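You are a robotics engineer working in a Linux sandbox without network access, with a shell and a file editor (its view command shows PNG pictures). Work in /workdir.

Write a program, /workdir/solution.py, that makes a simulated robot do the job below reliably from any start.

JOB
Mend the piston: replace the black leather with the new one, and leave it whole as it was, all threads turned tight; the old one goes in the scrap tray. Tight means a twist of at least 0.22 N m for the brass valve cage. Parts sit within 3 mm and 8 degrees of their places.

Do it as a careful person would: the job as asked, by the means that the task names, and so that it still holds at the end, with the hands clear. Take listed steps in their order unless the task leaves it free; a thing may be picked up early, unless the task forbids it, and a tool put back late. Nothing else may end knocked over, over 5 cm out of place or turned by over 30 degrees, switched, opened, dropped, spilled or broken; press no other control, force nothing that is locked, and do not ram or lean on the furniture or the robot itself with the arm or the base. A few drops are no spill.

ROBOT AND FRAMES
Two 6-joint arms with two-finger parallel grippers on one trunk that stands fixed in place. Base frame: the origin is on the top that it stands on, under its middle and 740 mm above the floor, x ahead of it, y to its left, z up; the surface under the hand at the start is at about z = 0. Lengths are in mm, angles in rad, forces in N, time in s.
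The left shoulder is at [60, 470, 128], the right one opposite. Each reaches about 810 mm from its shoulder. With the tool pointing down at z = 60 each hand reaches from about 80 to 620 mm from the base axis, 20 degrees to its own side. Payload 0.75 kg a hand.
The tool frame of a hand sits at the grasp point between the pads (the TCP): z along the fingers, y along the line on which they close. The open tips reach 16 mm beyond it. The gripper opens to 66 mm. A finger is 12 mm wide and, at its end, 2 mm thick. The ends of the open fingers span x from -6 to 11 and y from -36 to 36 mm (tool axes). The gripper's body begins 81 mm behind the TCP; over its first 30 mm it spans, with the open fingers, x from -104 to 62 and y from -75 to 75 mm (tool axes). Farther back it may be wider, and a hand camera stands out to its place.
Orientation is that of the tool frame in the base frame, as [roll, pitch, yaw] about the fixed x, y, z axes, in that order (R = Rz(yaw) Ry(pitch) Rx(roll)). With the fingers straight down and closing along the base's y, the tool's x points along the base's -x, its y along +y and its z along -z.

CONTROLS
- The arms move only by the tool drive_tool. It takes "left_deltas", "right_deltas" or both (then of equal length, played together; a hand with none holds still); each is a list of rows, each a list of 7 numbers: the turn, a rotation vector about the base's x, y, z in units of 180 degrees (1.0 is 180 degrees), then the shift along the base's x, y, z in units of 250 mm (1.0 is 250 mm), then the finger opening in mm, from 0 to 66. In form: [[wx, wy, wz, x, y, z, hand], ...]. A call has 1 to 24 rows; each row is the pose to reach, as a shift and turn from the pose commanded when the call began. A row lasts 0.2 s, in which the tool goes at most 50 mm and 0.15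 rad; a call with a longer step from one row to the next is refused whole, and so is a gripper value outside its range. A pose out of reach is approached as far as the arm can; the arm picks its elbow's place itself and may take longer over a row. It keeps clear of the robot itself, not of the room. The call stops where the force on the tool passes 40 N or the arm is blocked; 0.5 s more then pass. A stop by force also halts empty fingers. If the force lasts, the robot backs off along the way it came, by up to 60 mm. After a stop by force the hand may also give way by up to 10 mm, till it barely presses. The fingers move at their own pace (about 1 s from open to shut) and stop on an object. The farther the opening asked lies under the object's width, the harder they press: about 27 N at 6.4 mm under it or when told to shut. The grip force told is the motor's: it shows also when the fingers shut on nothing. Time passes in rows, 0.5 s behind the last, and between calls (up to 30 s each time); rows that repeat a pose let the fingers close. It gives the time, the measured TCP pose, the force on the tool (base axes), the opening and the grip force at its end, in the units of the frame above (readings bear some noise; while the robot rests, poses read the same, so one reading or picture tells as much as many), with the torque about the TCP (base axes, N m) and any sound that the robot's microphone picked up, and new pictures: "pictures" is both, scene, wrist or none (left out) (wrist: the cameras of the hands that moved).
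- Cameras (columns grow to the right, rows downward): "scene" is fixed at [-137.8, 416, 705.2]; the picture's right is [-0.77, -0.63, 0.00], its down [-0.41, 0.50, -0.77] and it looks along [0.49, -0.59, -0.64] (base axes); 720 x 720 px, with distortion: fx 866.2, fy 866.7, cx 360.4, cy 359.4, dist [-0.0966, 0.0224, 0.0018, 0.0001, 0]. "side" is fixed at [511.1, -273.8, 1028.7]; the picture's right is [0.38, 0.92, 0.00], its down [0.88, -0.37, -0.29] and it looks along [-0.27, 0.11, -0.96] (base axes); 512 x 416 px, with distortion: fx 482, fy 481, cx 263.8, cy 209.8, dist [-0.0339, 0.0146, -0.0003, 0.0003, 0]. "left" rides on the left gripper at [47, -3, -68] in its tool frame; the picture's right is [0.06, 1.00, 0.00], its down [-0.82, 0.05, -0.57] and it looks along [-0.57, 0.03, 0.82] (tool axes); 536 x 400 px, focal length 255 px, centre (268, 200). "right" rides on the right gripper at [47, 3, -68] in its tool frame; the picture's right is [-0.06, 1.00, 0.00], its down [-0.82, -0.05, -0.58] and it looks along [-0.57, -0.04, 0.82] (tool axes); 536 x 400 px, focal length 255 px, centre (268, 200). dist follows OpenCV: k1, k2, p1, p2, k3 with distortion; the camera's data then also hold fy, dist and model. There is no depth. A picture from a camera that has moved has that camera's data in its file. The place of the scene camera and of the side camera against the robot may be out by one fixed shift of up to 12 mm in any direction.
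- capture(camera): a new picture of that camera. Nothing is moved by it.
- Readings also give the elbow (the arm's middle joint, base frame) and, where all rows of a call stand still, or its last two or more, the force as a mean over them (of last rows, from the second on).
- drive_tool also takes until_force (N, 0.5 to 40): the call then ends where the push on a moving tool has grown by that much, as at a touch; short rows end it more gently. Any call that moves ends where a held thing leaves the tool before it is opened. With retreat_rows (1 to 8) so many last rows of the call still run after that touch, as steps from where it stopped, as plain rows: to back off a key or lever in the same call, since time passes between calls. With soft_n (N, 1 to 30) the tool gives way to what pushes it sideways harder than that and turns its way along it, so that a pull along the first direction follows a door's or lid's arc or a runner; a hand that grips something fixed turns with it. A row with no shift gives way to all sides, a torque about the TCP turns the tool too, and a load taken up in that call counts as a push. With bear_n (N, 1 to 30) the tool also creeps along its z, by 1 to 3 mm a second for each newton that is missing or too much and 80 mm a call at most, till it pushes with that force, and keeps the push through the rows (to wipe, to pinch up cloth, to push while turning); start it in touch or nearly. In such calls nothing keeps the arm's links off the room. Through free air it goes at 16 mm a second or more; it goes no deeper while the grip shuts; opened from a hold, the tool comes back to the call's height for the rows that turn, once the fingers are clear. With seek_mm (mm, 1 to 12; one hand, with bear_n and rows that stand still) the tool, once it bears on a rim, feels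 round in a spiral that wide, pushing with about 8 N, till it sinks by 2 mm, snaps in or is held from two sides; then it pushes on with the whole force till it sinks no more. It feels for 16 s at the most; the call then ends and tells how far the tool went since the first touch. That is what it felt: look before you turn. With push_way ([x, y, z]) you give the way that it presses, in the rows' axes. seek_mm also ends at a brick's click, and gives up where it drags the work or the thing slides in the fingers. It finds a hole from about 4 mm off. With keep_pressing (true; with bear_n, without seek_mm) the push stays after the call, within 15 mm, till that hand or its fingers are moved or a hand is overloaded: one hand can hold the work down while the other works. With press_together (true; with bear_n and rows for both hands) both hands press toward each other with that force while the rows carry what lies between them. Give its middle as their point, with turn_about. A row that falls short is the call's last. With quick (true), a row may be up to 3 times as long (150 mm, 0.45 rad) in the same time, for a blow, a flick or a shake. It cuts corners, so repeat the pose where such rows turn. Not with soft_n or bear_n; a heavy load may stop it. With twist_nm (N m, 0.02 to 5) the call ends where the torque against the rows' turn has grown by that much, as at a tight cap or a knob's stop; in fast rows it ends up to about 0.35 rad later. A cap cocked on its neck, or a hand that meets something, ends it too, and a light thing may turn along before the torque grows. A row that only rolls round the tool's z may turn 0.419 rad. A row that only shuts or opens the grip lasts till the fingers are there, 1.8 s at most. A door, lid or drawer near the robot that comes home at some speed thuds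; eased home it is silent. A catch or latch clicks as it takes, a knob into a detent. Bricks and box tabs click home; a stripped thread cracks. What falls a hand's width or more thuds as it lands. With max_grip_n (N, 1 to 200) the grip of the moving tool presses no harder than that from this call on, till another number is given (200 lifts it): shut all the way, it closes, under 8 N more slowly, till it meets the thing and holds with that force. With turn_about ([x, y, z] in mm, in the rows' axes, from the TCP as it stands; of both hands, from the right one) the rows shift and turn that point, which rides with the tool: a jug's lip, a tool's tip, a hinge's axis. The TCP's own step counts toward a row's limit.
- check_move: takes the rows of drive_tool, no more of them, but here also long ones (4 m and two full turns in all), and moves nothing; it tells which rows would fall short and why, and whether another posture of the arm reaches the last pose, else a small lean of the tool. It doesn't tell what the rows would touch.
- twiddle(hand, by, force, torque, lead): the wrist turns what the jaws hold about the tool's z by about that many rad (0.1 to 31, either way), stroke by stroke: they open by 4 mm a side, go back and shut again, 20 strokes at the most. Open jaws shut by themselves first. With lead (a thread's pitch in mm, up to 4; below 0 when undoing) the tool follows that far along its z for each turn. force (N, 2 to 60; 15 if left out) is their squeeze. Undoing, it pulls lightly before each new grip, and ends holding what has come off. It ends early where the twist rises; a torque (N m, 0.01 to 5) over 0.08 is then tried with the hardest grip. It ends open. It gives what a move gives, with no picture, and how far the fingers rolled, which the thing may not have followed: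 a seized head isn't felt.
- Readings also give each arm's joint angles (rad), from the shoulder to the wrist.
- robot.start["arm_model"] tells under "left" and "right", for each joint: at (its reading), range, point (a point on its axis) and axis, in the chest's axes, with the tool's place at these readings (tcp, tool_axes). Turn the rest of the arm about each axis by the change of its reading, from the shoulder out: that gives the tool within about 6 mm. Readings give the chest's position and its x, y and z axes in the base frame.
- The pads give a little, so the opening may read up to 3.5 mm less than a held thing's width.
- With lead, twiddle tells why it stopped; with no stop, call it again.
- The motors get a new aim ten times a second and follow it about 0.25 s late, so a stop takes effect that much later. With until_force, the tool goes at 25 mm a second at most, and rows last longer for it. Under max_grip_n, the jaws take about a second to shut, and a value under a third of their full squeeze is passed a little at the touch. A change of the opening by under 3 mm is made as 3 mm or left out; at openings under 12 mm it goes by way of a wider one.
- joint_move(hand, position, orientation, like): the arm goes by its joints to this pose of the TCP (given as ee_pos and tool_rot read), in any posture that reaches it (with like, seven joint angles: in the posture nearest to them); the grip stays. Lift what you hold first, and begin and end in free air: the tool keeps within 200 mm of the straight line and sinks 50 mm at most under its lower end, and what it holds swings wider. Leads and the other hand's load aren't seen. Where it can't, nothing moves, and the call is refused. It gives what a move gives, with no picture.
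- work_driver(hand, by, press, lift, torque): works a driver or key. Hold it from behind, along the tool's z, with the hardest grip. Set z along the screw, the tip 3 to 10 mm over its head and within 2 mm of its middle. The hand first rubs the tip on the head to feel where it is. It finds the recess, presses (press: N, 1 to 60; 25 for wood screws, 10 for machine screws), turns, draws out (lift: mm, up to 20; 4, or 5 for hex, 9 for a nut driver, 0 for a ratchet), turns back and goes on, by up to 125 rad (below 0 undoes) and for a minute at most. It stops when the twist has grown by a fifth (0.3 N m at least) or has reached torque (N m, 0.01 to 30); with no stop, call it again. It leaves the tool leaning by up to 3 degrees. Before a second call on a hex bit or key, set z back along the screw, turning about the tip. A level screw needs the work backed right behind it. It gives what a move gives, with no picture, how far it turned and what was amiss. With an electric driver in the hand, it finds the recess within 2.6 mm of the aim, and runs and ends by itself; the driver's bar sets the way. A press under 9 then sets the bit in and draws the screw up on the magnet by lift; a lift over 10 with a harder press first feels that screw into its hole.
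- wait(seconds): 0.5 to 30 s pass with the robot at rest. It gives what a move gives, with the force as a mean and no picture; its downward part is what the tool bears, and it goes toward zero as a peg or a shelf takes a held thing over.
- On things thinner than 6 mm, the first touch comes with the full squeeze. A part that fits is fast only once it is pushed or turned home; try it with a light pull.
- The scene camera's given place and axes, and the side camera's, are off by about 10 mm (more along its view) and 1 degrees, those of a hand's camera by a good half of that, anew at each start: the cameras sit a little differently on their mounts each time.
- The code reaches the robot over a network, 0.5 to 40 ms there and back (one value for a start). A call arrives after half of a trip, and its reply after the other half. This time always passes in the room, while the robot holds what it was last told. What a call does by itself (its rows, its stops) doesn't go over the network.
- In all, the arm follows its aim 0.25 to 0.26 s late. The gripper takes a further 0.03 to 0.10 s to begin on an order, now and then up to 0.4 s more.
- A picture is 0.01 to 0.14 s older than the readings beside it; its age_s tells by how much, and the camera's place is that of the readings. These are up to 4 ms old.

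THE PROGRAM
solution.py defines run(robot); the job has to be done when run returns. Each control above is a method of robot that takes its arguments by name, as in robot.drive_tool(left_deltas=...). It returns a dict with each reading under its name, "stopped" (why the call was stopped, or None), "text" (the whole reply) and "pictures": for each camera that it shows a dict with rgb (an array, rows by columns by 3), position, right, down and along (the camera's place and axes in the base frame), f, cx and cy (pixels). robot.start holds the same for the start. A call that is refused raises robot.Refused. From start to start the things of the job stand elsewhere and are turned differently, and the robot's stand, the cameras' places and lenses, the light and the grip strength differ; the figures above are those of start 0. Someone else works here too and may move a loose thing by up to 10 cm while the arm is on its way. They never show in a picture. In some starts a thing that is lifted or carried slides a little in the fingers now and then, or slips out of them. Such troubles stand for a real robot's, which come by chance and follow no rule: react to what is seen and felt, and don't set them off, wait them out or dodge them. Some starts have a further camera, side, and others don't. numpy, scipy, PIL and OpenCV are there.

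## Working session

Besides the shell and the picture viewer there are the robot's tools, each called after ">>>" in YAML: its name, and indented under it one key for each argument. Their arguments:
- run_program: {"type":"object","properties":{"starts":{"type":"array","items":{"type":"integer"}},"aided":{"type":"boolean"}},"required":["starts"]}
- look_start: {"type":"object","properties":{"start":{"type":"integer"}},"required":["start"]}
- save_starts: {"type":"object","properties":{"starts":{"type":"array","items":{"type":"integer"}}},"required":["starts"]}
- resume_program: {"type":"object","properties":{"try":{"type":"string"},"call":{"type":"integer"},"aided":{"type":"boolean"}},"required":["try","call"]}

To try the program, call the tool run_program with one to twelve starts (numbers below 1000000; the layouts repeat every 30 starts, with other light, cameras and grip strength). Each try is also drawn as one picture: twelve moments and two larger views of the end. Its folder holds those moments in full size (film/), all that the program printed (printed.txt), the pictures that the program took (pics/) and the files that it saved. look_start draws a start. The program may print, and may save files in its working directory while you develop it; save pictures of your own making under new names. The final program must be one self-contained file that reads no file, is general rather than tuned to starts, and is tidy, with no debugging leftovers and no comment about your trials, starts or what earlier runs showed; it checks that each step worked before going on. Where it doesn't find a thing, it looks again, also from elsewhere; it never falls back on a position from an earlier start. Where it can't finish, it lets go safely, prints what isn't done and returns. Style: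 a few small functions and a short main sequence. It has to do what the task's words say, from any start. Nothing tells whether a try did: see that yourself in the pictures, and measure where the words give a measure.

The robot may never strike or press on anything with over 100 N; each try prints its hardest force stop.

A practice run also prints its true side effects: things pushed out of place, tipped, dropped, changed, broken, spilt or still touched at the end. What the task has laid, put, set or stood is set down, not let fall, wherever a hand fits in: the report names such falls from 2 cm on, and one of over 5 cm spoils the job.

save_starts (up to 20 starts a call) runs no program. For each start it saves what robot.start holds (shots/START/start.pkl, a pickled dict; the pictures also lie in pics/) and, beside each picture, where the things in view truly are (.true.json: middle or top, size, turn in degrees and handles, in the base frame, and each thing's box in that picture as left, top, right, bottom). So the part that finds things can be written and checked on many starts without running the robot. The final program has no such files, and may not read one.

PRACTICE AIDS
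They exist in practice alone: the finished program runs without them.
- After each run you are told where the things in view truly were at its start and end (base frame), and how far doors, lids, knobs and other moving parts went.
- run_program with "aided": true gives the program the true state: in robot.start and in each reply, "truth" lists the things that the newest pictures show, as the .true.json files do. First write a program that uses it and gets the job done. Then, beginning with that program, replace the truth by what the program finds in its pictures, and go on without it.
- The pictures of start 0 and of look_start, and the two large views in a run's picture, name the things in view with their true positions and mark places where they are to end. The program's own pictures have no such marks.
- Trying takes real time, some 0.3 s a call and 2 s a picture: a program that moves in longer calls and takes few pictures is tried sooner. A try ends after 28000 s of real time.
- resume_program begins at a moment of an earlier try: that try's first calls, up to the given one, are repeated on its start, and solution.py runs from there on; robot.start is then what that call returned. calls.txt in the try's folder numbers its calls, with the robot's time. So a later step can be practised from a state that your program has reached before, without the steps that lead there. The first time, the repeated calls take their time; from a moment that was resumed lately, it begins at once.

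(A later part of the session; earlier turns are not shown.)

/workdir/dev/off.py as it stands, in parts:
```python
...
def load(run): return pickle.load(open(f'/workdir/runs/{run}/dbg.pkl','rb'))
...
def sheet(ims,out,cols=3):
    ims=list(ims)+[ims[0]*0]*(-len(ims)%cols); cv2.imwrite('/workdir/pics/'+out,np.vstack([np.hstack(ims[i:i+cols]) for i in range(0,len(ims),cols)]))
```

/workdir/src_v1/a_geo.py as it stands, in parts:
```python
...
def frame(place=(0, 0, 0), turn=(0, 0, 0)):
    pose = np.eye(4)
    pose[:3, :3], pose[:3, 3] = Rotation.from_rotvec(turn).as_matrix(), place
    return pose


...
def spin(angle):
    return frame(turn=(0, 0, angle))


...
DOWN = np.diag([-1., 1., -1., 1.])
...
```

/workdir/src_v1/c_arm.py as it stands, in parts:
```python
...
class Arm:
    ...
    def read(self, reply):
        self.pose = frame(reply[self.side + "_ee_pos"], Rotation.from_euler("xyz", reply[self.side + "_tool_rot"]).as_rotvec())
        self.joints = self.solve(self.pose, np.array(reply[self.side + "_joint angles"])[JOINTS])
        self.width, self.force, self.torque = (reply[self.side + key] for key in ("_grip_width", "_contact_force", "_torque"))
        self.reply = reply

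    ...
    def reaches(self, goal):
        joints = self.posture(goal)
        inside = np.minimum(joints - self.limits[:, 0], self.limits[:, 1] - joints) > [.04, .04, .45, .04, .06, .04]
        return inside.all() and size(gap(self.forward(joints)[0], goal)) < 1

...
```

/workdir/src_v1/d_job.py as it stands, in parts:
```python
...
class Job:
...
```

```bash
cd /workdir && cat src/d_job.py
```

```text
# ---------------------------------------------------------------- the job

HERE = np.eye(4)
GOOD = .45
PITCH = 2.
POPPET_SEAT, STEM_TOP = 106., 128.
ROBOT = [(0, 0, 60, 999), (60, -470, 120, 999), (60, 470, 120, 999)]


def level(pose):
    """The same place and axis, without any turn about that axis."""
    axis = np.cross([0, 0, 1], pose[:3, 2])
    return frame(pose[:3, 3], axis * np.arccos(np.clip(pose[2, 2], -1, 1)) / (size(axis) + 1e-12))


def heading_of(pose):
    return np.arctan2(-pose[0, 1], pose[1, 1])


def in_hand(part):
    """Where a part is meant to sit in the tool frame."""
    return inv(frame((0 if part.shape is CAGE else 2, 0, part.grip)) @ DOWN)


def hand_for(pose, heading, held, lift=0.):
    """Tool pose that brings a part, held so, lift mm above pose."""
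    return level(pose) @ spin(heading) @ up(lift) @ inv(held)


def tones(view):
    """Warmth and brightness of each pixel."""
    logs = np.log(view.image + 10)
    return np.dstack([logs[..., 0] - logs[..., 2], logs.mean(axis=2)])


def mask(view, table, colour):
    warmth, light = np.moveaxis(tones(view) - table, 2, 0)
    found = {"warm": warmth > .3, "black": (light < -.4) & (warmth < .15), "white": (light > .25) & (warmth < 0)}
    return found[colour] * view.free


def room(places, headings, grip, obstacles):
    """Least distance between the hand, gripping at that height, and obstacles (x, y, radius, height)."""
    offsets = obstacles[:, :2] - places[:, None]
    cos, sin = np.cos(headings)[:, None], np.sin(headings)[:, None]
    x, y = cos * offsets[..., 0] + sin * offsets[..., 1], cos * offsets[..., 1] - sin * offsets[..., 0]
    least = np.hypot(x, y) - 35
    for back, front, side, above in [(-15, 15, 45, -18), (-25, 35, 78, 15), (-85, 0, 35, 40), (-70, 110, 80, 72)]:
        distance = np.hypot(np.maximum(0, np.maximum(back - x, x - front)), np.maximum(0, abs(y) - side))
        least = np.where(obstacles[:, 3] > grip + above, np.minimum(least, distance), least)
    return (least - obstacles[:, 2]).min(axis=1)


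class Job:
    def __init__(self, robot):
        self.robot, self.right, self.left = robot, Arm(robot, "right"), Arm(robot, "left")
        self.worn = Part("black leather", WORN, "black", seat=38, height=18, grip=21, width=56)
        self.new = Part("new leather", LEATHER, "warm", seat=38, height=18, grip=21, width=56)
        self.ring = Part("spacer ring", RING, "warm", seat=42, height=26, grip=33, width=45)
        self.upper = Part("upper leather", LEATHER, "warm", seat=68, height=18, grip=21, width=56)
        self.cage = Part("valve cage", CAGE, "warm", seat=72, height=89, grip=90, width=31.4)
        self.parts = [self.worn, self.new, self.ring, self.upper, self.cage]
        self.stack = [self.worn, self.ring, self.upper, self.cage]
        self.piston = self.tray = None
        self.clutter, self.table = np.zeros((0, 4)), {}

    # ---- seeing

    def model(self, without=None):
        parts = [(BLOCK, HERE), (STEM, HERE)] + [(part.shape, up(part.seat)) for part in self.stack if part is not without]
        return parts if self.cage in self.stack else parts + [(POPPET, up(POPPET_SEAT))]

    def bodies(self, without=None):
        return [(shape, self.piston @ place) for shape, place in self.model(without)]

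    def overview(self, arm, bearing, radius):
        """A picture of the table from high up, that way and that far from the shoulder."""
        arm.travel(frame((*arm.pivots[0, :2], 335), (0, 0, bearing)) @ frame((radius, 0, 0), (0, .2, 0)) @ DOWN, 260, 15)
        view = arm.look()
        self.table.setdefault(arm.side, np.median(tones(view)[:260, 130:410][view.free[:260, 130:410] > 0], axis=0))
        return view

    def floor(self, place):
        """The table's pose at a place, as the right arm reads it."""
        shoulder = frame(self.right.pivots[0])
        swing = spin(self.right.bearing(place) - self.right.bearing(self.piston[:3, 3]))
        plane = level(shoulder @ swing @ inv(shoulder) @ self.piston)
        offset = np.r_[place[:2] - plane[:2, 3], 0]
        return frame(offset - [0, 0, offset @ plane[:3, 2]]) @ plane

    def coloured(self, arm, view, colour, points, shifts):
        """The shifts that bring most of the points onto that colour."""
        share = view.at(view.pixels(points + shifts[:, None]), mask(view, self.table[arm.side], colour)).mean(axis=1)
        return shifts[share > .6]

    def survey(self):
        for arm in (self.left, self.right):
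            if not arm.calibrate(self.robot.start["pictures"][arm.side]):
                raise Trouble("fingers")
        self.find_tray()
        self.rest(self.left)
        self.new.pose = None
        for count, place in enumerate([(.5, 250), (1., 260), (.75, 350), (1.25, 340), (.1, 250), (1.5, 250)]):
            view = self.overview(self.right, *place)
            self.note_leaflet(view)
            if self.piston is None:
                self.spot_piston(view)
            if self.piston is not None and self.new.pose is None:
                self.new.pose = self.spot(self.right, view, self.new, self.floor(np.array([230., -200])), 330)
            if self.new.pose is not None and count >= 2:
                return
        raise Trouble("the piston or the new leather was not found")

    def note_leaflet(self, view):
        white = cv2.morphologyEx(mask(view, self.table["right"], "white"), cv2.MORPH_OPEN, np.ones((7, 7)))
        points = view.on_level(np.argwhere(white[::6, ::6])[:, ::-1] * 6., 0)
        cells = np.unique(np.round(points[:, :2] / 20) * 20, axis=0)
        cells = cells[size(cells, axis=1) < 750]
        self.clutter = np.vstack([self.clutter, np.c_[cells, np.tile([10, 120], (len(cells), 1))]])

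    def spot_piston(self, view):
        middle = frame((280, -150, 0))
        shifts = self.coloured(self.right, view, "warm", apply(middle, circle(38, 29)[::4, :3]), grid(span(260, 3), span(330, 3), [0]))
        poses = [middle @ spin(angle) for angle in np.arange(-12, 12) * np.pi / 24]
        if len(shifts):
            fits = [fit([view], self.model()[:-1], pose, (6, 8, .04, .1), [(CAGE, pose @ up(self.cage.seat))])
                    for pose in likely(view, [(BLOCK, HERE)], poses, shifts, count=8)]
            pose, match = max(fits, key=lambda result: result[1])
            if match > GOOD:
                self.piston = pose

    def spot(self, arm, view, part, near, reach):
        """Pose of a part that stands within reach of near, or None."""
        step = size(view.eye - near[:3, 3]) / 130
        shifts = grid(span(reach, step), span(reach, step), span(7, 3.5))
        radius = {CAGE: 11, RING: 18.5}.get(part.shape, 25)
        shifts = self.coloured(arm, view, part.colour, apply(near, circle(radius, part.height - 1)[::4, :3]), shifts)
        for x, y, radius, _ in self.obstacles(part):
            shifts = shifts[size(shifts[:, :2] + near[:2, 3] - [x, y], axis=1) > radius]
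        if not len(shifts):
            return None
        turns = np.arange(6) * np.pi / 18 if part is self.cage else [0]
        pose, match = search(view, [(part.shape, HERE)], [near @ spin(turn) for turn in turns], shifts, (5, 6, .02, .1))
        return pose if match > GOOD else None

    def find(self, arm, part):
        """Looks for a loose part, first from above its last place and then from all round."""
        last = part.pose[:3, 3]
        radius = size(last[:2] - arm.pivots[0, :2])
        for aside, back in [(0, 100), (.3, 170), (-.3, 170), (.3, 30), (-.3, 30)]:
            view = self.overview(arm, arm.bearing(last) + aside, np.clip(radius - back, 200, 400))
            pose = self.spot(arm, view, part, self.floor(last) if arm is self.right else frame((*last[:2], 0)), 260)
            if pose is not None:
                return pose
        raise Trouble(f"the {part.name} was not found")

    def find_tray(self):
        for place in [(-.8, 340), (-.5, 340), (-1.05, 340), (-.65, 390), (-.8, 240), (-.2, 300)]:
            view = self.overview(self.left, *place)
            middle = frame((*apply(spin(place[0]), (place[1] + 120, 0, 0))[:2] + self.left.pivots[0, :2], 0))
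            poses = [middle @ spin(angle) for angle in np.arange(-12, 12) * np.pi / 24]
            pose, match = search(view, [(TRAY, HERE)], poses, grid(span(200, 4), span(220, 4), [0]), (6, 8, .03, .1))
            if match > .6:
                self.tray = pose
                return
        raise Trouble("the scrap tray was not found")

    def see_piston(self, heading, height, reach=3):
        """Looks down on the piston with the empty hand and takes its pose anew."""
        self.right.travel(level(self.piston) @ spin(heading) @ up(height) @ DOWN, self.safe())
        view = self.right.look()
        shifts = grid(span(reach, 1), span(reach, 1), span(reach, 1.5))
        hidden = [(CAGE, self.piston @ up(self.cage.seat))] if self.cage in self.stack else []
        pose, match = search(view, self.model(self.cage), [self.piston], shifts, (2, 2, .01, .02), hidden, count=3)
        if match > GOOD:
            self.piston = pose
        return view, match

    def see_cage(self, view, near, turns):
        others = self.bodies(self.cage)[2:]
        shifts = grid(span(5, 1), span(5, 1), span(4, 1))
        return search(view, [(CAGE, HERE)], [near @ spin(turn) for turn in turns], shifts, (3, 3, .01, .1), others, count=4)

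    def see_held(self, arm, part):
        """Pose of the held part in the tool frame."""
        view, meant = arm.look(), arm.pose @ in_hand(part)
        poses = [meant @ up(part.grip - 10) @ frame(turn=(0, tip, 0)) @ up(10 - part.grip) for tip in (0, -.1, .1)]
        pose, match = search(view, [(part.shape, HERE)], poses, grid(span(5, 1), span(5, 1), span(7, 1)), (3, 4, .06, 1e-4))
        if match < GOOD or not part.fits(arm.width):
            raise Trouble(f"the {part.name} is not in the hand")
        return inv(arm.pose) @ pose

    # ---- planning

    def safe(self, part=None):
        """Height of the TCP at which the hand, with this part, clears all things on the table."""
        return (175 if self.cage in self.stack else STEM_TOP) + 22 + (part.grip if part else 16)

    def obstacles(self, but=None):
        found = list(ROBOT) + [(*part.pose[:2, 3], 23 if part.width < 50 else 28, part.height)
                               for part in self.parts if part.pose is not None and part is not but]
        if self.piston is not None:
            found.append((*self.piston[:2, 3], 30, 165 if self.cage in self.stack else STEM_TOP))
            found += [(x, y, 20, 30) for x, y, _ in apply(self.piston, np.r_[grid([-30, 0, 30], span(45, 30), [0]), grid([-30, 30], [-45, 45], [0]), grid([0], [-66, 66], [0])])]
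        if self.tray is not None:
            found += [(x, y, 30, 30) for x, y, _ in apply(self.tray, grid([-45, 0, 45], [-30, 30], [0]))]
        return np.vstack([found, self.clutter])

    def best_grasp(self, arm, part, places, cost=0., turns=span(2.1, .175)):
        """Of the places, and the hand's turns there, the one with most room."""
        obstacles, options = self.obstacles(part), []
        bearings = np.array([arm.bearing(place) for place in places])
        for turn in turns:
            merit = np.minimum(room(places, bearings + turn, part.grip, obstacles), 40) - cost - 4 * abs(turn)
            options += zip(-merit, range(len(places)), bearings + turn)
        for _, index, heading in sorted(options)[:300]:
            if arm.reaches(hand_for(frame((*places[index], 0)), heading, in_hand(part))):
                return places[index], heading
        raise Trouble(f"no room for the {part.name}")

    def free_spot(self, part):
        places = grid(np.arange(40, 420, 12), np.arange(-380, 120, 12))
        right, left = (size(places - arm.pivots[0, :2], axis=1) for arm in (self.right, self.left))
        usable = (right > 230) & (right < (480 if part is self.cage else 530)) & ((left < 530) | (part is not self.worn))
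        cost = .03 * size(places - self.piston[:2, 3], axis=1)
        others = np.array([other.pose[:2, 3] for other in self.parts if other.pose is not None] + [self.piston[:2, 3]])
        cost += .4 * np.maximum(0, (150 if part is self.cage else 110) - size(places[:, None] - others, axis=2).min(axis=1))
        return self.best_grasp(self.right, part, places[usable], cost[usable])

    # ---- handling

    def rest(self, arm):
        arm.travel(frame((260, 400 if arm is self.left else -330, 300)) @ DOWN, 260, within=15)

    def close_on(self, arm, part):
        arm.grip(0, 200 if part is self.cage else 18)
        if not part.fits(arm.width):
            arm.grip(OPEN)
            raise Trouble(f"the {part.name} was not gripped")

    def take_off(self, part):
        arm, heading = self.right, self.right.bearing(self.piston[:3, 3]) - .6
        self.see_piston(heading, 150)
        grasp = hand_for(self.piston, heading, in_hand(part), part.seat)
        arm.settle(grasp @ up(-36), 2.5)
        arm.lower(grasp, 13)
        self.close_on(arm, part)
        self.stack.remove(part)
        self.draw_off(part, part.seat)

    def draw_off(self, part, start):
        grasp = self.right.pose
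        for lift in np.linspace(0, STEM_TOP + 8 - start, 8)[1:]:
            self.right.move(grasp @ up(-lift), 6)

    def set_down(self, arm, part, pose, heading):
        arm.travel(hand_for(pose, heading, in_hand(part), 25), self.safe(part))
        held = self.see_held(arm, part)
        above = arm.eased(hand_for(pose, heading, held, 14))
        arm.lower(above, 6)
        if arm.lower(frame(-30 * pose[:3, 2]) @ above, 2.5):
            raise Trouble(f"the {part.name} met nothing to stand on")
        standing = arm.pose @ held
        arm.grip(OPEN)
        arm.move(arm.pose @ up(-35), 15)
        return standing

    def park(self, part):
        place, heading = self.free_spot(part)
        part.pose = self.set_down(self.right, part, self.floor(place), heading)

    def fetch(self, arm, part):
        for _ in range(5):
            place = part.pose[:2, 3]
            turns = span(2.1, .175)
            if part is self.cage:
                turns = (heading_of(part.pose) - arm.bearing(place) + np.pi / 6) % (np.pi / 3) - np.pi / 6 + span(2.1, np.pi / 3)
            _, heading = self.best_grasp(arm, part, place[None], turns=turns)
            arm.travel(hand_for(part.pose, heading, in_hand(part), 45), self.safe())
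            pose = self.spot(arm, arm.look(), part, part.pose, 30)
            if pose is None:
                part.pose = self.find(arm, part)
                continue
            part.pose, moved_by = pose, size(pose[:2, 3] - place)
            if part is self.cage:
                heading += (heading_of(pose) - heading + np.pi / 6) % (np.pi / 3) - np.pi / 6
            if moved_by < 10:
                grasp = hand_for(pose, heading, in_hand(part))
                arm.settle(grasp @ up(-32), 2.5)
                arm.lower(grasp, 9)
                self.close_on(arm, part)
                arm.move(arm.pose @ up(-30), 10)
                part.pose = None
                return
        raise Trouble(f"the {part.name} could not be picked up")

    def thread_on(self, part, heading, seat):
        """Lowers the held part over the stem till it rests; gives the height at which it does."""
        arm = self.right
        arm.travel(hand_for(self.piston, heading, in_hand(part), STEM_TOP + 10), self.safe(part))
        held = self.see_held(arm, part)
        arm.settle(hand_for(self.piston, heading, held, STEM_TOP + 6), 2.5)
        for height, step in [(115, 6), (99, 2.7), (seat + 4, 6), (seat - 6, 2.5)]:
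            if not arm.lower(hand_for(self.piston, heading, held, height), step):
                break
        return (inv(self.piston) @ arm.pose @ held)[2, 3]

    def put_on(self, part):
        arm, heading = self.right, self.right.bearing(self.piston[:3, 3]) - .6
        self.fetch(arm, part)
        height = self.thread_on(part, heading, part.seat)
        if height > part.seat + 3:
            raise Trouble(f"the {part.name} did not go home")
        arm.grip(OPEN)
        self.stack.append(part)
        arm.move(arm.pose @ up(-20), 8)
        self.see_piston(heading, 150)

    def grip_cage(self, height, sense):
        """Takes the cage by two flats, with the wrist wound back for a stroke; gives the cage's height."""
        arm = self.right
        heading = arm.bearing(self.piston[:3, 3]) - sense * np.pi / 2
        arm.settle(hand_for(self.piston, heading, in_hand(self.cage), height + 8), 3)
        pose, match = self.see_cage(arm.look(), level(self.piston) @ up(height) @ spin(heading), span(.53, .13))
        if match < GOOD:
            raise Trouble("the valve cage is not seen on the piston")
        heading += (heading_of(pose) - heading + np.pi / 6) % (np.pi / 3) - np.pi / 6
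        height = (inv(self.piston) @ pose)[2, 3]
        arm.settle(hand_for(self.piston, heading, in_hand(self.cage), height))
        self.close_on(arm, self.cage)
        return height

    def unscrew(self):
        arm, heading = self.right, self.right.bearing(self.piston[:3, 3])
        self.see_piston(heading, 250, 9)
        self.see_piston(heading - np.pi / 2, 195)
        heights = [self.cage.seat]
        for _ in range(14):
            heights.append(self.grip_cage(heights[-1] + 1, 1))
            if len(heights) > 9 and heights[-1] - heights[-3] < .8:
                self.stack.remove(self.cage)
                return self.draw_off(self.cage, heights[-1])
            arm.roll(np.pi)
            arm.grip(52)
        raise Trouble("the valve cage does not come loose")

    def scrap(self):
        self.rest(self.right)
        self.find_tray()
        self.worn.pose = self.find(self.left, self.worn)
        self.fetch(self.left, self.worn)
        self.set_down(self.left, self.worn, self.tray @ up(4), self.left.bearing(self.tray[:3, 3]))
        self.rest(self.left)
```

```bash
cd /workdir && cat dev/dbg.py dev/x1.py dev/off.py; ls dev runs
```

```text
# ---- debug
import pickle, time, sys, os
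np.set_printoptions(precision=2, suppress=True, linewidth=220)
DBG=dict(n=0,moves=[],views=[])
os.makedirs('dbg',exist_ok=True)
def _who(d=2,n=3):
    out=[];f=sys._getframe(d)
    while f and len(out)<n:
        if not f.f_code.co_name.startswith(('<','w_')): out.append(f.f_code.co_name)
        f=f.f_back
    return '<'.join(out)
def _ps(T): return '%s tilt%s yaw %.1f'%(T[:3,3].round(1),np.degrees(T[:2,2]*np.sign(T[2,2])).round(1),np.degrees(np.arctan2(-T[0,1],T[1,1])))
def _draw(view,parts,pose,others,tag):
    DBG['n']+=1
    im=cv2.resize(np.clip(view.image,0,255).astype(np.uint8),None,fx=2,fy=2,interpolation=cv2.INTER_CUBIC)
    cs,_=cv2.findContours((view.free>0).astype(np.uint8),cv2.RETR_LIST,cv2.CHAIN_APPROX_SIMPLE); cv2.polylines(im,[c*2 for c in cs],True,(255,0,255),1)
    if pose is not None:
        for u in view.pixels(apply(pose,visible(view,parts,pose,others)[:,:3])): cv2.circle(im,tuple(np.round(((np.clip(u,-999,999)+.5)*2-.5)*16).astype(int)),16,(0,255,255),-1,cv2.LINE_AA,4)
    cv2.putText(im,'%d %s'%(DBG['n'],tag),(5,790),0,.9,(255,255,0),2); cv2.imwrite('dbg/%03d.jpg'%DBG['n'],im[...,::-1],[1,88])
_search=search
def w_search(view,parts,poses,shifts,spread,others=(),count=5):
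    t=time.process_time(); pose,m=_search(view,parts,poses,shifts,spread,others,count)
    _draw(view,parts,pose,others,'%s %.2f'%(_who(),m)); print('  [%d]'%DBG['n'],_who(),'m=%.2f'%m,_ps(pose) if pose is not None else None,'%.1fs'%(time.process_time()-t)); return pose,m
search=w_search
_move=Arm.move
def w_move(s,goal,*a,**k):
    p0=s.pose; ok=_move(s,goal,*a,**k); g=gap(goal,s.pose)
    DBG['moves'].append(dict(who=_who(),t=s.reply['time_s'],side=s.side,start=p0,goal=goal,pose=s.pose,F=s.reply[s.side+'_contact_force'],T=s.torque,sag=s.sag.copy(),way=s.way.copy(),w=s.width,stop=s.reply['stopped'],truth=s.reply.get('truth')))
    return ok
Arm.move=w_move
_look=Arm.look
def w_look(s):
    v=_look(s); DBG['views'].append(dict(who=_who(),n=DBG['n']+1,rgb=s.reply['pictures'][s.side]['rgb'],f=v.focus,camera=v.camera,free=v.free>0,pose=s.pose,width=s.width,side=s.side,truth=s.reply.get('truth'))); return v
Arm.look=w_look
CALLS=[0]
_drive=Arm.drive
def w_drive(s,*a,**k):
    CALLS[0]+=1; r=_drive(s,*a,**k)
    t=s.reply['text']
    if 'sound' in t or 'thud' in t or 'crack' in t: print('  SOUND',[l for l in t.split('\n') if 'sound' in l or 'thud' in l or 'crack' in l],_who(2,4))
    return r
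Arm.drive=w_drive
def _wrap(name):
    f=getattr(Job,name)
    def w_(s,*a,**k):
        if name in LOUD: snap(s)
        if name in LOUD: print('%s %s call %d t=%.0f'%(name,' '.join(x.name for x in a if isinstance(x,Part)),CALLS[0],max(s.right.reply['time_s'],s.left.reply['time_s'])))
        try: r=f(s,*a,**k)
        except Trouble as e:
            if not getattr(e,'told',0): print('  TROUBLE in',name,e); e.told=1
            raise
        if name in TELL: print('  ->',name,_ps(r) if getattr(r,'shape',0)==(4,4) else r if r is not None else a[0].width)
        return r
    setattr(Job,name,w_)
LOUD='survey unscrew take_off park put_on fetch scrap screw_on tighten'.split(); TELL='close_on free_spot thread_on grip_cage set_down see_held'.split()
for _n in LOUD+TELL:
    if hasattr(Job,_n): _wrap(_n)
def dump():
    for v in DBG['views']: v['rgb']=cv2.imencode('.png',v['rgb'])[1]; v['free']=np.packbits(v['free'])
    pickle.dump(DBG,open('dbg.pkl','wb'))

_roll=Arm.roll
def w_roll(s,*a,**k):
    p=s.pose; _roll(s,*a,**k); g=gap(p,s.pose); print('  roll %.2f got %.2f drift'%(a[0],g[5]),g[:3],'F',s.force,'T',s.torque,'w',s.width,[(t['centre'],t['tilt'],t['yaw']) for t in s.reply.get('truth') or [] if 'cage' in t['name'] or 'body' in t['name']] or '')
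Arm.roll=w_roll

import copy,types
DBG['snaps']={}
def snap(job):
    plain=lambda o:{k:copy.deepcopy(v) for k,v in o.__dict__.items() if isinstance(v,(np.ndarray,float,int,type(None),str,bool)) or k=='table'}
    DBG['snaps'][CALLS[0]]=dict(job=plain(job),right=plain(job.right),left=plain(job.left),parts=[plain(p) for p in job.parts],stack=[job.parts.index(p) for p in job.stack])
def restore(robot,folder,call):
    job=Job(types.SimpleNamespace(start=pickle.load(open('/workdir/shots/0/start.pkl','rb'))))
    s=pickle.load(open(f'/workdir/runs/{folder}/dbg.pkl','rb'))['snaps'][call]
    job.__dict__.update(s['job']); job.stack=[job.parts[i] for i in s['stack']]; job.robot=robot; CALLS[0]=call
    for p,d in zip(job.parts,s['parts']): p.__dict__.update({k:v for k,v in d.items() if k in ('pose',)})
    for a in (job.right,job.left): a.__dict__.update(s[a.side]); a.robot=robot; a.read(robot.start)
    return job
def run(robot):
    job=Job(robot)
    try:
        job.survey(); print(_ps(job.piston),_ps(job.new.pose),_ps(job.tray),len(job.clutter),job.table)
        job.unscrew(); job.park(job.cage)
        for part in (job.upper,job.ring,job.worn): job.take_off(part); job.park(part)
        job.see_piston(job.right.bearing(job.piston[:3,3])-.6,150)
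        for part in (job.new,job.ring,job.upper): job.put_on(part)
        a=job.right
        job.fetch(a,job.cage); h=job.thread_on(job.cage,a.bearing(job.piston[:3,3]),80); job.stack.append(job.cage); a.grip(52)
        print('cage on, call',CALLS[0]); snap(job)
        for i in range(12):
            h=job.grip_cage(h-1,-1)
            if h<73.6: break
            a.roll(-np.pi); a.grip(52)
        print('near seat, call',CALLS[0]); snap(job)
    except Trouble as e: print('trouble',e)
    finally: dump()
import pickle,numpy as np,types,glob,sys,time
exec(''.join(open('/workdir/src/'+f).read() for f in ['a_geo.py','b_parts.py','c_arm.py','d_job.py']))
np.set_printoptions(precision=2,suppress=True,linewidth=200)
def load(run): return pickle.load(open(f'/workdir/runs/{run}/dbg.pkl','rb'))
def mkview(v):
    rgb=cv2.imdecode(v['rgb'],1); w=View(dict(rgb=rgb,f=v['f'],cx=268,cy=200),v['camera']); w.free=np.unpackbits(v['free']).reshape(400,536).astype(np.float32); return w
def ps(T): return '%s tilt%s yaw %.1f'%(T[:3,3].round(1),np.degrees(T[:2,2]*np.sign(T[2,2])).round(1),np.degrees(np.arctan2(-T[0,1],T[1,1])))
def draw(view,parts=None,pose=None,others=(),tag='',k=2):
    im=cv2.resize(np.clip(view.image,0,255).astype(np.uint8),None,fx=k,fy=k,interpolation=cv2.INTER_CUBIC)
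    if pose is not None:
        for u in view.pixels(apply(pose,visible(view,parts,pose,others)[:,:3])): cv2.circle(im,tuple(np.round(((np.clip(u,-999,999)+.5)*k-.5)*16).astype(int)),12,(0,255,255),-1,cv2.LINE_AA,4)
    cv2.putText(im,tag,(5,im.shape[0]-8),0,.45*k,(255,255,0),1); return im[...,::-1]
def sheet(ims,out,cols=3):
    ims=list(ims)+[ims[0]*0]*(-len(ims)%cols); cv2.imwrite('/workdir/pics/'+out,np.vstack([np.hstack(ims[i:i+cols]) for i in range(0,len(ims),cols)]))
dev:
blk.py
blk2.py
cal.py
cal1.py
cal2.py
cal3.py
cal4.py
dbg.py
e1.py
e2.py
e3.py
e4.py
e5.py
e6.py
fing.py
fing2.py
fric.py
geo.py
lib0.py
mv.py
off.py
sheet.py
t1.py
t1b.py
t2.py
t3.py
t4.py
t5.py
t6.py
t7.py
t8.py
x1.py
x2.py
x3.py
x4.py

runs:
003_start0
004_start0
005_start0
006_start0
007_start0
008_start0
009_start0
009_start1
009_start11
009_start15
009_start20
009_start3
009_start4
009_start6
010_start0
011_start0
012_start0
013_start0
014_start0
015_start0
015_start5
015_start9
016_start0
016_start5
017_start0
017_start5
018_start5
019_start1
019_start2
019_start3
019_start4
019_start5
019_start9
020_start9
```

View /workdir/start0/pics/000_scene.png

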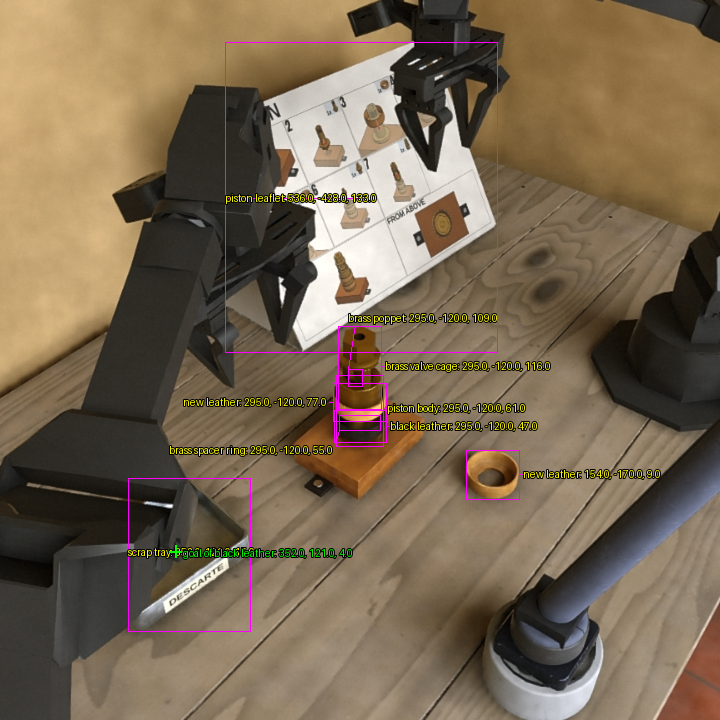

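```bash
cd /workdir && cat runs/019_start9/printed.txt | cut -c1-200 | head -230; ls runs/019_start9 runs/019_start9/dbg | head -40; cat shots/0/pics/*scene.true.json 2>/dev/null | head -120
```

```text
survey  call 0 t=0
  [1] calibrate<survey<run m=0.98 [ 4.4 -0.3 -4.7] tilt[-0.3 -0. ] yaw 0.3 0.8s
  [2] calibrate<survey<run m=0.97 [ 3.8  3.4 -3.6] tilt[-0.1 -0. ] yaw -0.4 0.8s
  [3] find_tray<survey<run m=0.90 [354.3  22.9  -3.1] tilt[1.  1.4] yaw -73.0 3.9s
  [4] spot<survey<run m=0.75 [ 229.9 -269.6   -5.9] tilt[-2.1  0.6] yaw 0.1 0.1s
[ 315.5 -175.3  -10.3] tilt[-3.6  1.4] yaw -0.7 [ 229.9 -269.6   -5.9] tilt[-2.1  0.6] yaw 0.1 [354.3  22.9  -3.1] tilt[1.  1.4] yaw -73.0 519 {'left': array([0.23, 4.99], dtype=float32), 'right': arr
unscrew  call 9 t=21
  [5] see_piston<unscrew<run m=0.61 [ 307.6 -165.5   -2.1] tilt[-1.5  1.2] yaw -0.4 0.4s
  [6] see_piston<unscrew<run m=0.65 [ 303.6 -165.    -1.5] tilt[-1.  -0.1] yaw 0.0 0.3s
  [7] see_cage<grip_cage<unscrew m=0.76 [ 299.  -165.1   70.3] tilt[-1.9  0. ] yaw -60.1 0.3s
  -> close_on 30.9
  -> grip_cage 71.86893971866259
  roll 3.14 got 3.13 drift [-1.6  0.8  0.8] F [-7.6, -8.6, -4.6] T [0.16, -0.19, -0.03] w 30.9 [([296.0, -170.0, 61.0], 2, -88.0), ([298.0, -170.0, 118.0], 2, 90.0)]
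  [8] see_cage<grip_cage<unscrew m=0.76 [ 298.6 -164.9   71.6] tilt[-1.8 -0.1] yaw -0.6 0.3s
  -> close_on 30.9
  -> grip_cage 73.17173809425486
  roll 3.14 got 3.13 drift [-1.1 -0.8  0.9] F [-5.2, -4.8, 3.6] T [0.21, -0.46, -0.07] w 30.9 [([296.0, -171.0, 62.0], 2, -88.0), ([298.0, -172.0, 119.0], 2, -91.0)]
  [9] see_cage<grip_cage<unscrew m=0.75 [ 298.8 -164.6   72.5] tilt[-1.9 -0.1] yaw -1.5 0.3s
  -> close_on 30.9
  -> grip_cage 74.0477727128193
  roll 3.14 got 3.13 drift [ 0.9 -0.7  0.9] F [-5.0, -5.4, 1.9] T [0.1, -0.34, -0.06] w 30.9 [([297.0, -171.0, 62.0], 3, -88.0), ([299.0, -172.0, 120.0], 3, 88.0)]
  [10] see_cage<grip_cage<unscrew m=0.76 [ 298.3 -164.6   73.4] tilt[-1.8 -0.1] yaw -2.2 0.3s
  -> close_on 30.9
  -> grip_cage 75.0093474340871
  roll 3.14 got 3.13 drift [-0.5 -0.1  0.6] F [-5.5, -5.4, 0.0] T [0.19, -0.39, -0.05] w 30.9 [([296.0, -171.0, 62.0], 2, -88.0), ([299.0, -171.0, 121.0], 2, -93.0)]
  [11] see_cage<grip_cage<unscrew m=0.77 [ 298.7 -164.7   74.6] tilt[-1.9 -0.2] yaw -63.1 0.3s
  -> close_on 30.9
  -> grip_cage 76.11693536143073
  roll 3.14 got 3.13 drift [ 0.3 -0.5  0.8] F [-3.3, -2.7, 0.4] T [0.23, -0.4, -0.07] w 30.9 [([297.0, -171.0, 62.0], 3, -88.0), ([299.0, -173.0, 122.0], 3, 86.0)]
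  [12] see_cage<grip_cage<unscrew m=0.76 [ 298.7 -164.6   75.5] tilt[-1.9 -0.2] yaw -4.2 0.3s
  -> close_on 30.9
  -> grip_cage 77.04159796413853
  roll 3.14 got 3.14 drift [ 0.6 -0.2  1.2] F [-5.6, -6.3, 0.1] T [0.18, -0.65, -0.05] w 30.9 [([297.0, -171.0, 62.0], 3, -88.0), ([299.0, -172.0, 123.0], 3, -95.0)]
  [13] see_cage<grip_cage<unscrew m=0.76 [ 299.  -164.8   76.6] tilt[-2.1 -0.1] yaw -65.0 0.3s
  -> close_on 30.9
  -> grip_cage 78.12604794183058
  roll 3.14 got 3.13 drift [0.9 0.3 0.6] F [-6.4, -8.3, 0.4] T [0.11, -0.1, -0.06] w 30.9 [([297.0, -170.0, 61.0], 2, -89.0), ([299.0, -170.0, 124.0], 2, 84.0)]
  [14] see_cage<grip_cage<unscrew m=0.75 [ 298.7 -164.5   77.5] tilt[-1.9 -0.2] yaw -5.8 0.3s
  -> close_on 30.9
  -> grip_cage 79.04058607279008
  roll 3.14 got 3.14 drift [-0.1  0.   0.5] F [-5.4, -7.6, -0.8] T [-0.12, -0.24, -0.02] w 30.9 [([296.0, -170.0, 61.0], 2, -89.0), ([299.0, -170.0, 125.0], 2, -96.0)]
  [15] see_cage<grip_cage<unscrew m=0.76 [ 299.6 -164.5   78.4] tilt[-2.3 -0.1] yaw -6.3 0.3s
  -> close_on 30.9
  -> grip_cage 79.93540778726856
  roll 3.14 got 3.14 drift [-3.1 -1.8  0.5] F [-5.0, -5.2, -6.5] T [0.23, -0.11, -0.04] w 30.9 [([295.0, -170.0, 61.0], 1, -89.0), ([297.0, -172.0, 126.0], 3, 83.0)]
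  [16] see_cage<grip_cage<unscrew m=0.77 [ 299.5 -164.7   78.3] tilt[-2.2 -0.1] yaw -67.2 0.3s
  -> close_on 30.9
  -> grip_cage 79.89572141009566
  roll 3.14 got 3.14 drift [-2.3  1.6  0.3] F [-2.2, 0.4, -1.5] T [0.16, -0.13, -0.01] w 30.9 [([296.0, -170.0, 61.0], 2, -89.0), ([299.0, -171.0, 125.0], 2, -97.0)]
  [17] see_cage<grip_cage<unscrew m=0.78 [ 299.6 -164.1   78.4] tilt[-2.1 -0.1] yaw -7.0 0.3s
  -> close_on 30.9
  -> grip_cage 79.9155221022402
park valve cage call 105 t=218
  -> free_spot (array([208., -32.]), np.float64(0.8951467566546635))
  [18] see_held<set_down<park m=0.74 [207.4 -34.2  23.2] tilt[-2.1 -1. ] yaw 51.5 0.2s
  -> see_held [ 1.7 -1.  89.6] tilt[-1.  -0.8] yaw 0.0
  -> set_down [208.7 -31.   -1.6] tilt[-0.9 -0.8] yaw 50.5
take_off upper leather call 123 t=242
  [19] see_piston<take_off<run m=0.67 [ 301.7 -165.1   -0.7] tilt[-2.7  0.6] yaw 0.3 0.4s
  -> close_on 53.4
park upper leather call 141 t=263
  -> free_spot (array([ 412., -104.]), np.float64(-1.2949637430293293))
  [20] see_held<set_down<park m=0.78 [ 411.2 -102.7   29.5] tilt[-3.1  0.8] yaw -74.4 0.2s
  -> see_held [ 3.4  0.1 17.9] tilt[-0.1  0.5] yaw 0.0
  -> set_down [ 413.7 -103.4   -1. ] tilt[-3.   0.6] yaw -74.7
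take_off spacer ring call 163 t=292
  [21] see_piston<take_off<run m=0.70 [ 302.7 -164.8   -1. ] tilt[-3.3  0.4] yaw -0.0 0.3s
  -> close_on 46.5
park spacer ring call 180 t=322
  -> free_spot (array([ 400., -224.]), np.float64(0.8014833010012108))
  [22] see_held<set_down<park m=0.76 [ 398.5 -224.1   26.4] tilt[-7.1 -0.5] yaw 45.8 0.2s
  -> see_held [ 2.2 -0.5 31. ] tilt[-3.8 -1.6] yaw 0.1
  -> set_down [ 401.9 -223.5   -1.8] tilt[-3.6  1.2] yaw 45.8
take_off black leather call 199 t=344
  [23] see_piston<take_off<run m=0.64 [ 302.9 -164.6   -0.8] tilt[-3.1  0. ] yaw -0.0 0.2s
  -> close_on 53.4
park black leather call 218 t=370
  -> free_spot (array([136.,  28.]), np.float64(1.4195506015709742))
  [24] see_held<set_down<park m=0.66 [132.8  23.8  28.6] tilt[-1.9 -0.7] yaw 81.0 0.1s
  -> see_held [ 6.3  0.1 19.9] tilt[1.  0.3] yaw 0.0
  -> set_down [136.3  27.9  -0.4] tilt[-2.5 -1.7] yaw 81.5
  [25] see_piston<run<_run_code m=0.73 [ 302.6 -164.9   -0.6] tilt[-2.5 -0. ] yaw 0.2 0.1s
put_on new leather call 243 t=398
fetch new leather call 243 t=398
  [26] spot<fetch<put_on m=0.78 [ 215.2 -259.6   -0.8] tilt[-2.3 -0.2] yaw 0.1 0.1s
  [27] spot<fetch<put_on m=0.81 [ 215.2 -258.7   -0.1] tilt[-2.4 -0.1] yaw 0.1 0.1s
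  -> close_on 51.0
  [28] see_held<thread_on<put_on m=0.51 [ 298.7 -165.5  130.2] tilt[-7.9 -1.5] yaw 17.1 0.2s
  -> see_held [-0.5  0.2 27.2] tilt[-5.4  0.2] yaw -0.0
  -> thread_on 32.176261308423605
  [29] see_piston<put_on<run m=0.65 [ 302.7 -165.    -1.1] tilt[-2.8 -0. ] yaw 0.2 0.2s
put_on spacer ring call 297 t=460
fetch spacer ring call 297 t=460
  [30] spot<fetch<put_on m=0.74 [ 403.4 -223.6   -0.2] tilt[-2.5  0.4] yaw 45.9 0.1s
  -> close_on 43.2
  [31] see_held<thread_on<put_on m=0.80 [ 295.5 -164.6  138.3] tilt[-3.  -0.1] yaw 16.8 0.2s
  -> see_held [ 2.2  0.1 31. ] tilt[0.1 0. ] yaw 0.0
  -> thread_on 42.54274940744
  [32] see_piston<put_on<run m=0.69 [ 302.7 -164.9   -1.2] tilt[-2.8 -0. ] yaw 0.3 0.3s
put_on upper leather call 345 t=515
fetch upper leather call 345 t=515
  [33] spot<find<fetch m=0.75 [ 416.9 -197.8   -1.1] tilt[-1.6  0.3] yaw 0.1 0.1s
  [34] spot<fetch<put_on m=0.78 [ 403.7 -196.2   -1.2] tilt[-2.3  0.5] yaw 0.0 0.1s
  [35] spot<fetch<put_on m=0.80 [ 403.8 -196.     0. ] tilt[-2.6  0.6] yaw 0.0 0.2s
  -> close_on 51.3
  [36] see_held<thread_on<put_on m=0.54 [ 301.9 -164.   132.4] tilt[-7.9 -1.9] yaw 16.9 0.1s
  -> see_held [-3.1  0.  25.6] tilt[-5.4  0.2] yaw -0.0
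  -> thread_on 63.49810180187729
  [37] see_piston<put_on<run m=0.70 [ 302.7 -164.5   -0.5] tilt[-2.8  0.1] yaw 0.1 0.4s
fetch valve cage call 400 t=583
  [38] spot<fetch<run m=0.75 [211.  -30.4  -1.9] tilt[-2.4 -0.7] yaw 49.6 0.2s
  -> close_on 30.9
  [39] see_held<thread_on<run m=0.71 [ 292.8 -165.6  139.8] tilt[-2.2 -0.6] yaw 51.8 0.2s
  -> see_held [ 2.5  0.8 87.1] tilt[-0.1  0.6] yaw -0.0
  -> thread_on 79.743042996943
cage on, call 437
  [40] see_cage<grip_cage<run m=0.76 [ 300.  -164.7   79.2] tilt[-3.  -0.1] yaw 171.2 0.3s
  -> close_on 30.9
  -> grip_cage 79.7253395471907
  roll -3.14 got -3.13 drift [-0.2 -1.9 -0.8] F [4.5, 5.7, 0.0] T [0.17, -0.02, 0.07] w 30.9 [([295.0, -170.0, 61.0], 1, -92.0), ([294.0, -171.0, 124.0], 1, -158.0)]
  [41] see_cage<grip_cage<run m=0.78 [ 300.1 -164.1   78.2] tilt[-3.1 -0.2] yaw 111.5 0.3s
  -> close_on 30.9
  -> grip_cage 78.72809153987887
  roll -3.14 got -3.13 drift [ 0.1 -0.6 -0.4] F [5.8, 4.5, 0.1] T [-0.13, 0.06, 0.05] w 30.9 [([295.0, -170.0, 61.0], 0, -93.0), ([296.0, -170.0, 123.0], 0, 22.0)]
  [42] see_cage<grip_cage<run m=0.78 [ 300.  -164.3   77.6] tilt[-3.  -0.1] yaw 111.9 0.3s
  -> close_on 30.9
  -> grip_cage 78.11378869532992
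  roll -3.14 got -3.13 drift [-1.1 -0.4 -0.3] F [-5.3, -6.7, 0.9] T [0.11, 0.01, 0.11] w 30.9 [([294.0, -170.0, 61.0], 1, -92.0), ([294.0, -169.0, 122.0], 1, -158.0)]
  [43] see_cage<grip_cage<run m=0.80 [ 299.9 -164.3   76.2] tilt[-3.  -0.2] yaw 112.3 0.3s
  -> close_on 30.9
  -> grip_cage 76.74150400757757
  roll -3.14 got -3.13 drift [ 0.3 -1.  -0.3] F [-5.5, -7.3, -0.2] T [0.5, -0.15, 0.09] w 30.9 [([294.0, -169.0, 61.0], 1, -92.0), ([293.0, -168.0, 121.0], 1, 22.0)]
  [44] see_cage<grip_cage<run m=0.79 [ 300.1 -164.5   75.3] tilt[-3.1 -0.1] yaw 172.5 0.3s
  -> close_on 30.9
  -> grip_cage 75.77802359825506
  roll -3.14 got -3.13 drift [-1.8 -2.3 -0.8] F [1.9, 2.8, -0.5] T [0.13, 0.04, 0.02] w 30.9 [([294.0, -170.0, 61.0], 1, -92.0), ([293.0, -171.0, 120.0], 1, -157.0)]
  [45] see_cage<grip_cage<run m=0.79 [ 300.3 -164.2   74.3] tilt[-3.  -0.2] yaw 112.5 0.3s
  -> close_on 30.9
  -> grip_cage 74.74131325429161
  roll -3.14 got -3.13 drift [-1.8  0.2 -0.5] F [-4.9, -5.7, 0.5] T [0.4, 0.0, 0.08] w 30.9 [([294.0, -170.0, 61.0], 1, -92.0), ([293.0, -171.0, 119.0], 1, 23.0)]
  [46] see_cage<grip_cage<run m=0.76 [ 299.8 -164.4   73.4] tilt[-3.  -0.1] yaw 112.9 0.3s
  -> close_on 30.9
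  -> grip_cage 73.94173559970407
  roll -3.14 got -3.13 drift [-1.8 -0.2 -0.6] F [-3.2, -5.1, -0.3] T [0.55, -0.18, 0.04] w 30.9 [([294.0, -171.0, 61.0], 1, -92.0), ([294.0, -171.0, 118.0], 1, -157.0)]
  [47] see_cage<grip_cage<run m=0.78 [ 300.  -164.1   72.3] tilt[-3.  -0.1] yaw 113.3 0.3s
  -> close_on 30.9
  -> grip_cage 72.83680432229036
near seat, call 504
runs/019_start9:
calls.txt
dbg
dbg.pkl
film
film.png
pics
printed.txt
solution.py

runs/019_start9/dbg:
001.jpg
002.jpg
003.jpg
004.jpg
005.jpg
006.jpg
007.jpg
008.jpg
009.jpg
010.jpg
011.jpg
012.jpg
013.jpg
014.jpg
015.jpg
016.jpg
017.jpg
018.jpg
019.jpg
020.jpg
021.jpg
022.jpg
023.jpg
024.jpg
025.jpg
026.jpg
027.jpg
028.jpg
029.jpg
{"time_s": 0.0, "things": [{"name": "piston body", "centre": [295.0, -120.0, 61.0], "size": [52.0, 52.0, 90.0], "yaw": -90.0, "tilt": 0, "foot_top_z": [16.0, 106.0], "box": [336, 375, 383, 446]}, {"name": "new leather", "centre": [154.0, -170.0, 9.0], "size": [56.0, 56.0, 18.0], "yaw": 58.0, "tilt": 0, "foot_top_z": [0.0, 18.0], "box": [466, 450, 519, 499]}, {"name": "brass spacer ring", "centre": [295.0, -120.0, 55.0], "size": [45.0, 45.0, 26.0], "yaw": -90.0, "tilt": 0, "foot_top_z": [42.0, 68.0], "box": [339, 415, 380, 430]}, {"name": "new leather", "centre": [295.0, -120.0, 77.0], "size": [56.0, 56.0, 18.0], "yaw": -90.0, "tilt": 0, "foot_top_z": [68.0, 86.0], "box": [333, 383, 386, 421]}, {"name": "brass poppet", "centre": [295.0, -120.0, 109.0], "size": [25.0, 25.0, 36.0], "yaw": -90.0, "tilt": 0, "foot_top_z": [91.0, 128.0], "box": [348, 369, 362, 386]}, {"name": "brass valve cage", "centre": [295.0, -120.0, 116.0], "size": [45.0, 45.0, 89.0], "yaw": -90.0, "tilt": 0, "foot_top_z": [72.0, 161.0], "box": [338, 326, 381, 409]}, {"name": "black leather", "centre": [295.0, -120.0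, 47.0], "size": [56.0, 56.0, 18.0], "yaw": -90.0, "tilt": 0, "foot_top_z": [38.0, 56.0], "box": [334, 410, 386, 442]}, {"name": "scrap tray", "top": [352.0, 121.0, 4.0], "size": [100.0, 130.0], "yaw": -7.0}, {"name": "scrap tray", "centre": [352.0, 121.0, 15.0], "size": [140.0, 110.0, 30.0], "yaw": -97.0, "tilt": 0, "foot_top_z": [0.0, 30.0], "box": [128, 478, 250, 631]}, {"name": "piston leaflet", "centre": [536.0, -428.0, 133.0], "size": [420.0, 193.0, 265.0], "yaw": -95.0, "tilt": 0, "foot_top_z": [0.0, 265.0], "box": [225, 42, 497, 352]}]}
```

```bash
cd /workdir && cat > dev/t9.py <<'EOF'
exec(open('/workdir/dev/off.py').read())
ims=[cv2.resize(cv2.imread(glob.glob(f'/workdir/shots/{s}/pics/*scene.png')[0]),(240,240),interpolation=cv2.INTER_AREA) for s in range(30)]
sheet(ims,'all30.jpg',6)
job=Job(types.SimpleNamespace(start=pickle.load(open('/workdir/shots/0/start.pkl','rb'))))
a=job.right; print(a.limits)
tip=lambda t: frame(turn=(0,t,0))
for lean,z in ((.7,25),(0,21),(-.4,21),(-.73,30)):
  print('lean',lean)
  for r in (150,170,200,250,300,350,400,450,500,550,600,650):
    p=np.r_[a.pivots[0,:2]+r*np.array([np.cos(1.),np.sin(1.)]),z]
    print(r,''.join('#' if a.reaches(frame(p)@spin(1+t)@tip(lean)@DOWN) else '.' for t in np.radians(np.arange(-180,181,10))))
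EOF
python3 dev/t9.py; grep -l -i "cage.*tilt\|tipped" runs/01*/printed.txt; ls runs/01[1-8]*/dbg.pkl
```

```text
[[-3.05  3.05]
 [-1.82  1.22]
 [ 0.03  3.11]
 [-3.05  3.05]
 [-1.83  2.2 ]
 [-3.05  3.05]]
lean 0.7
150 .........###################.........
170 .........###################.........
200 .......#######################.......
250 ......#########################......
300 ...###############################...
350 .###################################.
400 .###################################.
450 .###################################.
500 .#############.........#############.
550 .##########...............##########.
600 .########...................########.
650 .######.......................######.
lean 0
150 .....................................
170 .....................................
200 .###################################.
250 .###################################.
300 .###################################.
350 .###################################.
400 .###################################.
450 .###################################.
500 .###################################.
550 .###################################.
600 .....................................
650 .....................................
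lean -0.4
150 ..######.....................######..
170 ..#######...................#######..
200 ..##########.............##########..
250 ..#############.......#############..
300 ..#################################..
350 ..#################################..
400 .###################################.
450 .###################################.
500 .###################################.
550 ......#########################......
600 ..........#################..........
650 ..............#########..............
lean -0.73
150 ...#######.................#######...
170 ...########...............########...
200 ..##########.............##########..
250 ..###########...........###########..
300 ..##############.....##############..
350 ..#################################..
400 .##################################..
450 .###################################.
500 .....###########################.....
550 ........#####################........
600 ..........#################..........
650 ............#############............
runs/011_start0/printed.txt
runs/018_start5/printed.txt
runs/019_start1/printed.txt
runs/019_start2/printed.txt
runs/019_start3/printed.txt
runs/019_start4/printed.txt
runs/019_start5/printed.txt
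runs/019_start9/printed.txt
runs/011_start0/dbg.pkl
runs/017_start0/dbg.pkl
runs/017_start5/dbg.pkl
runs/018_start5/dbg.pkl
```

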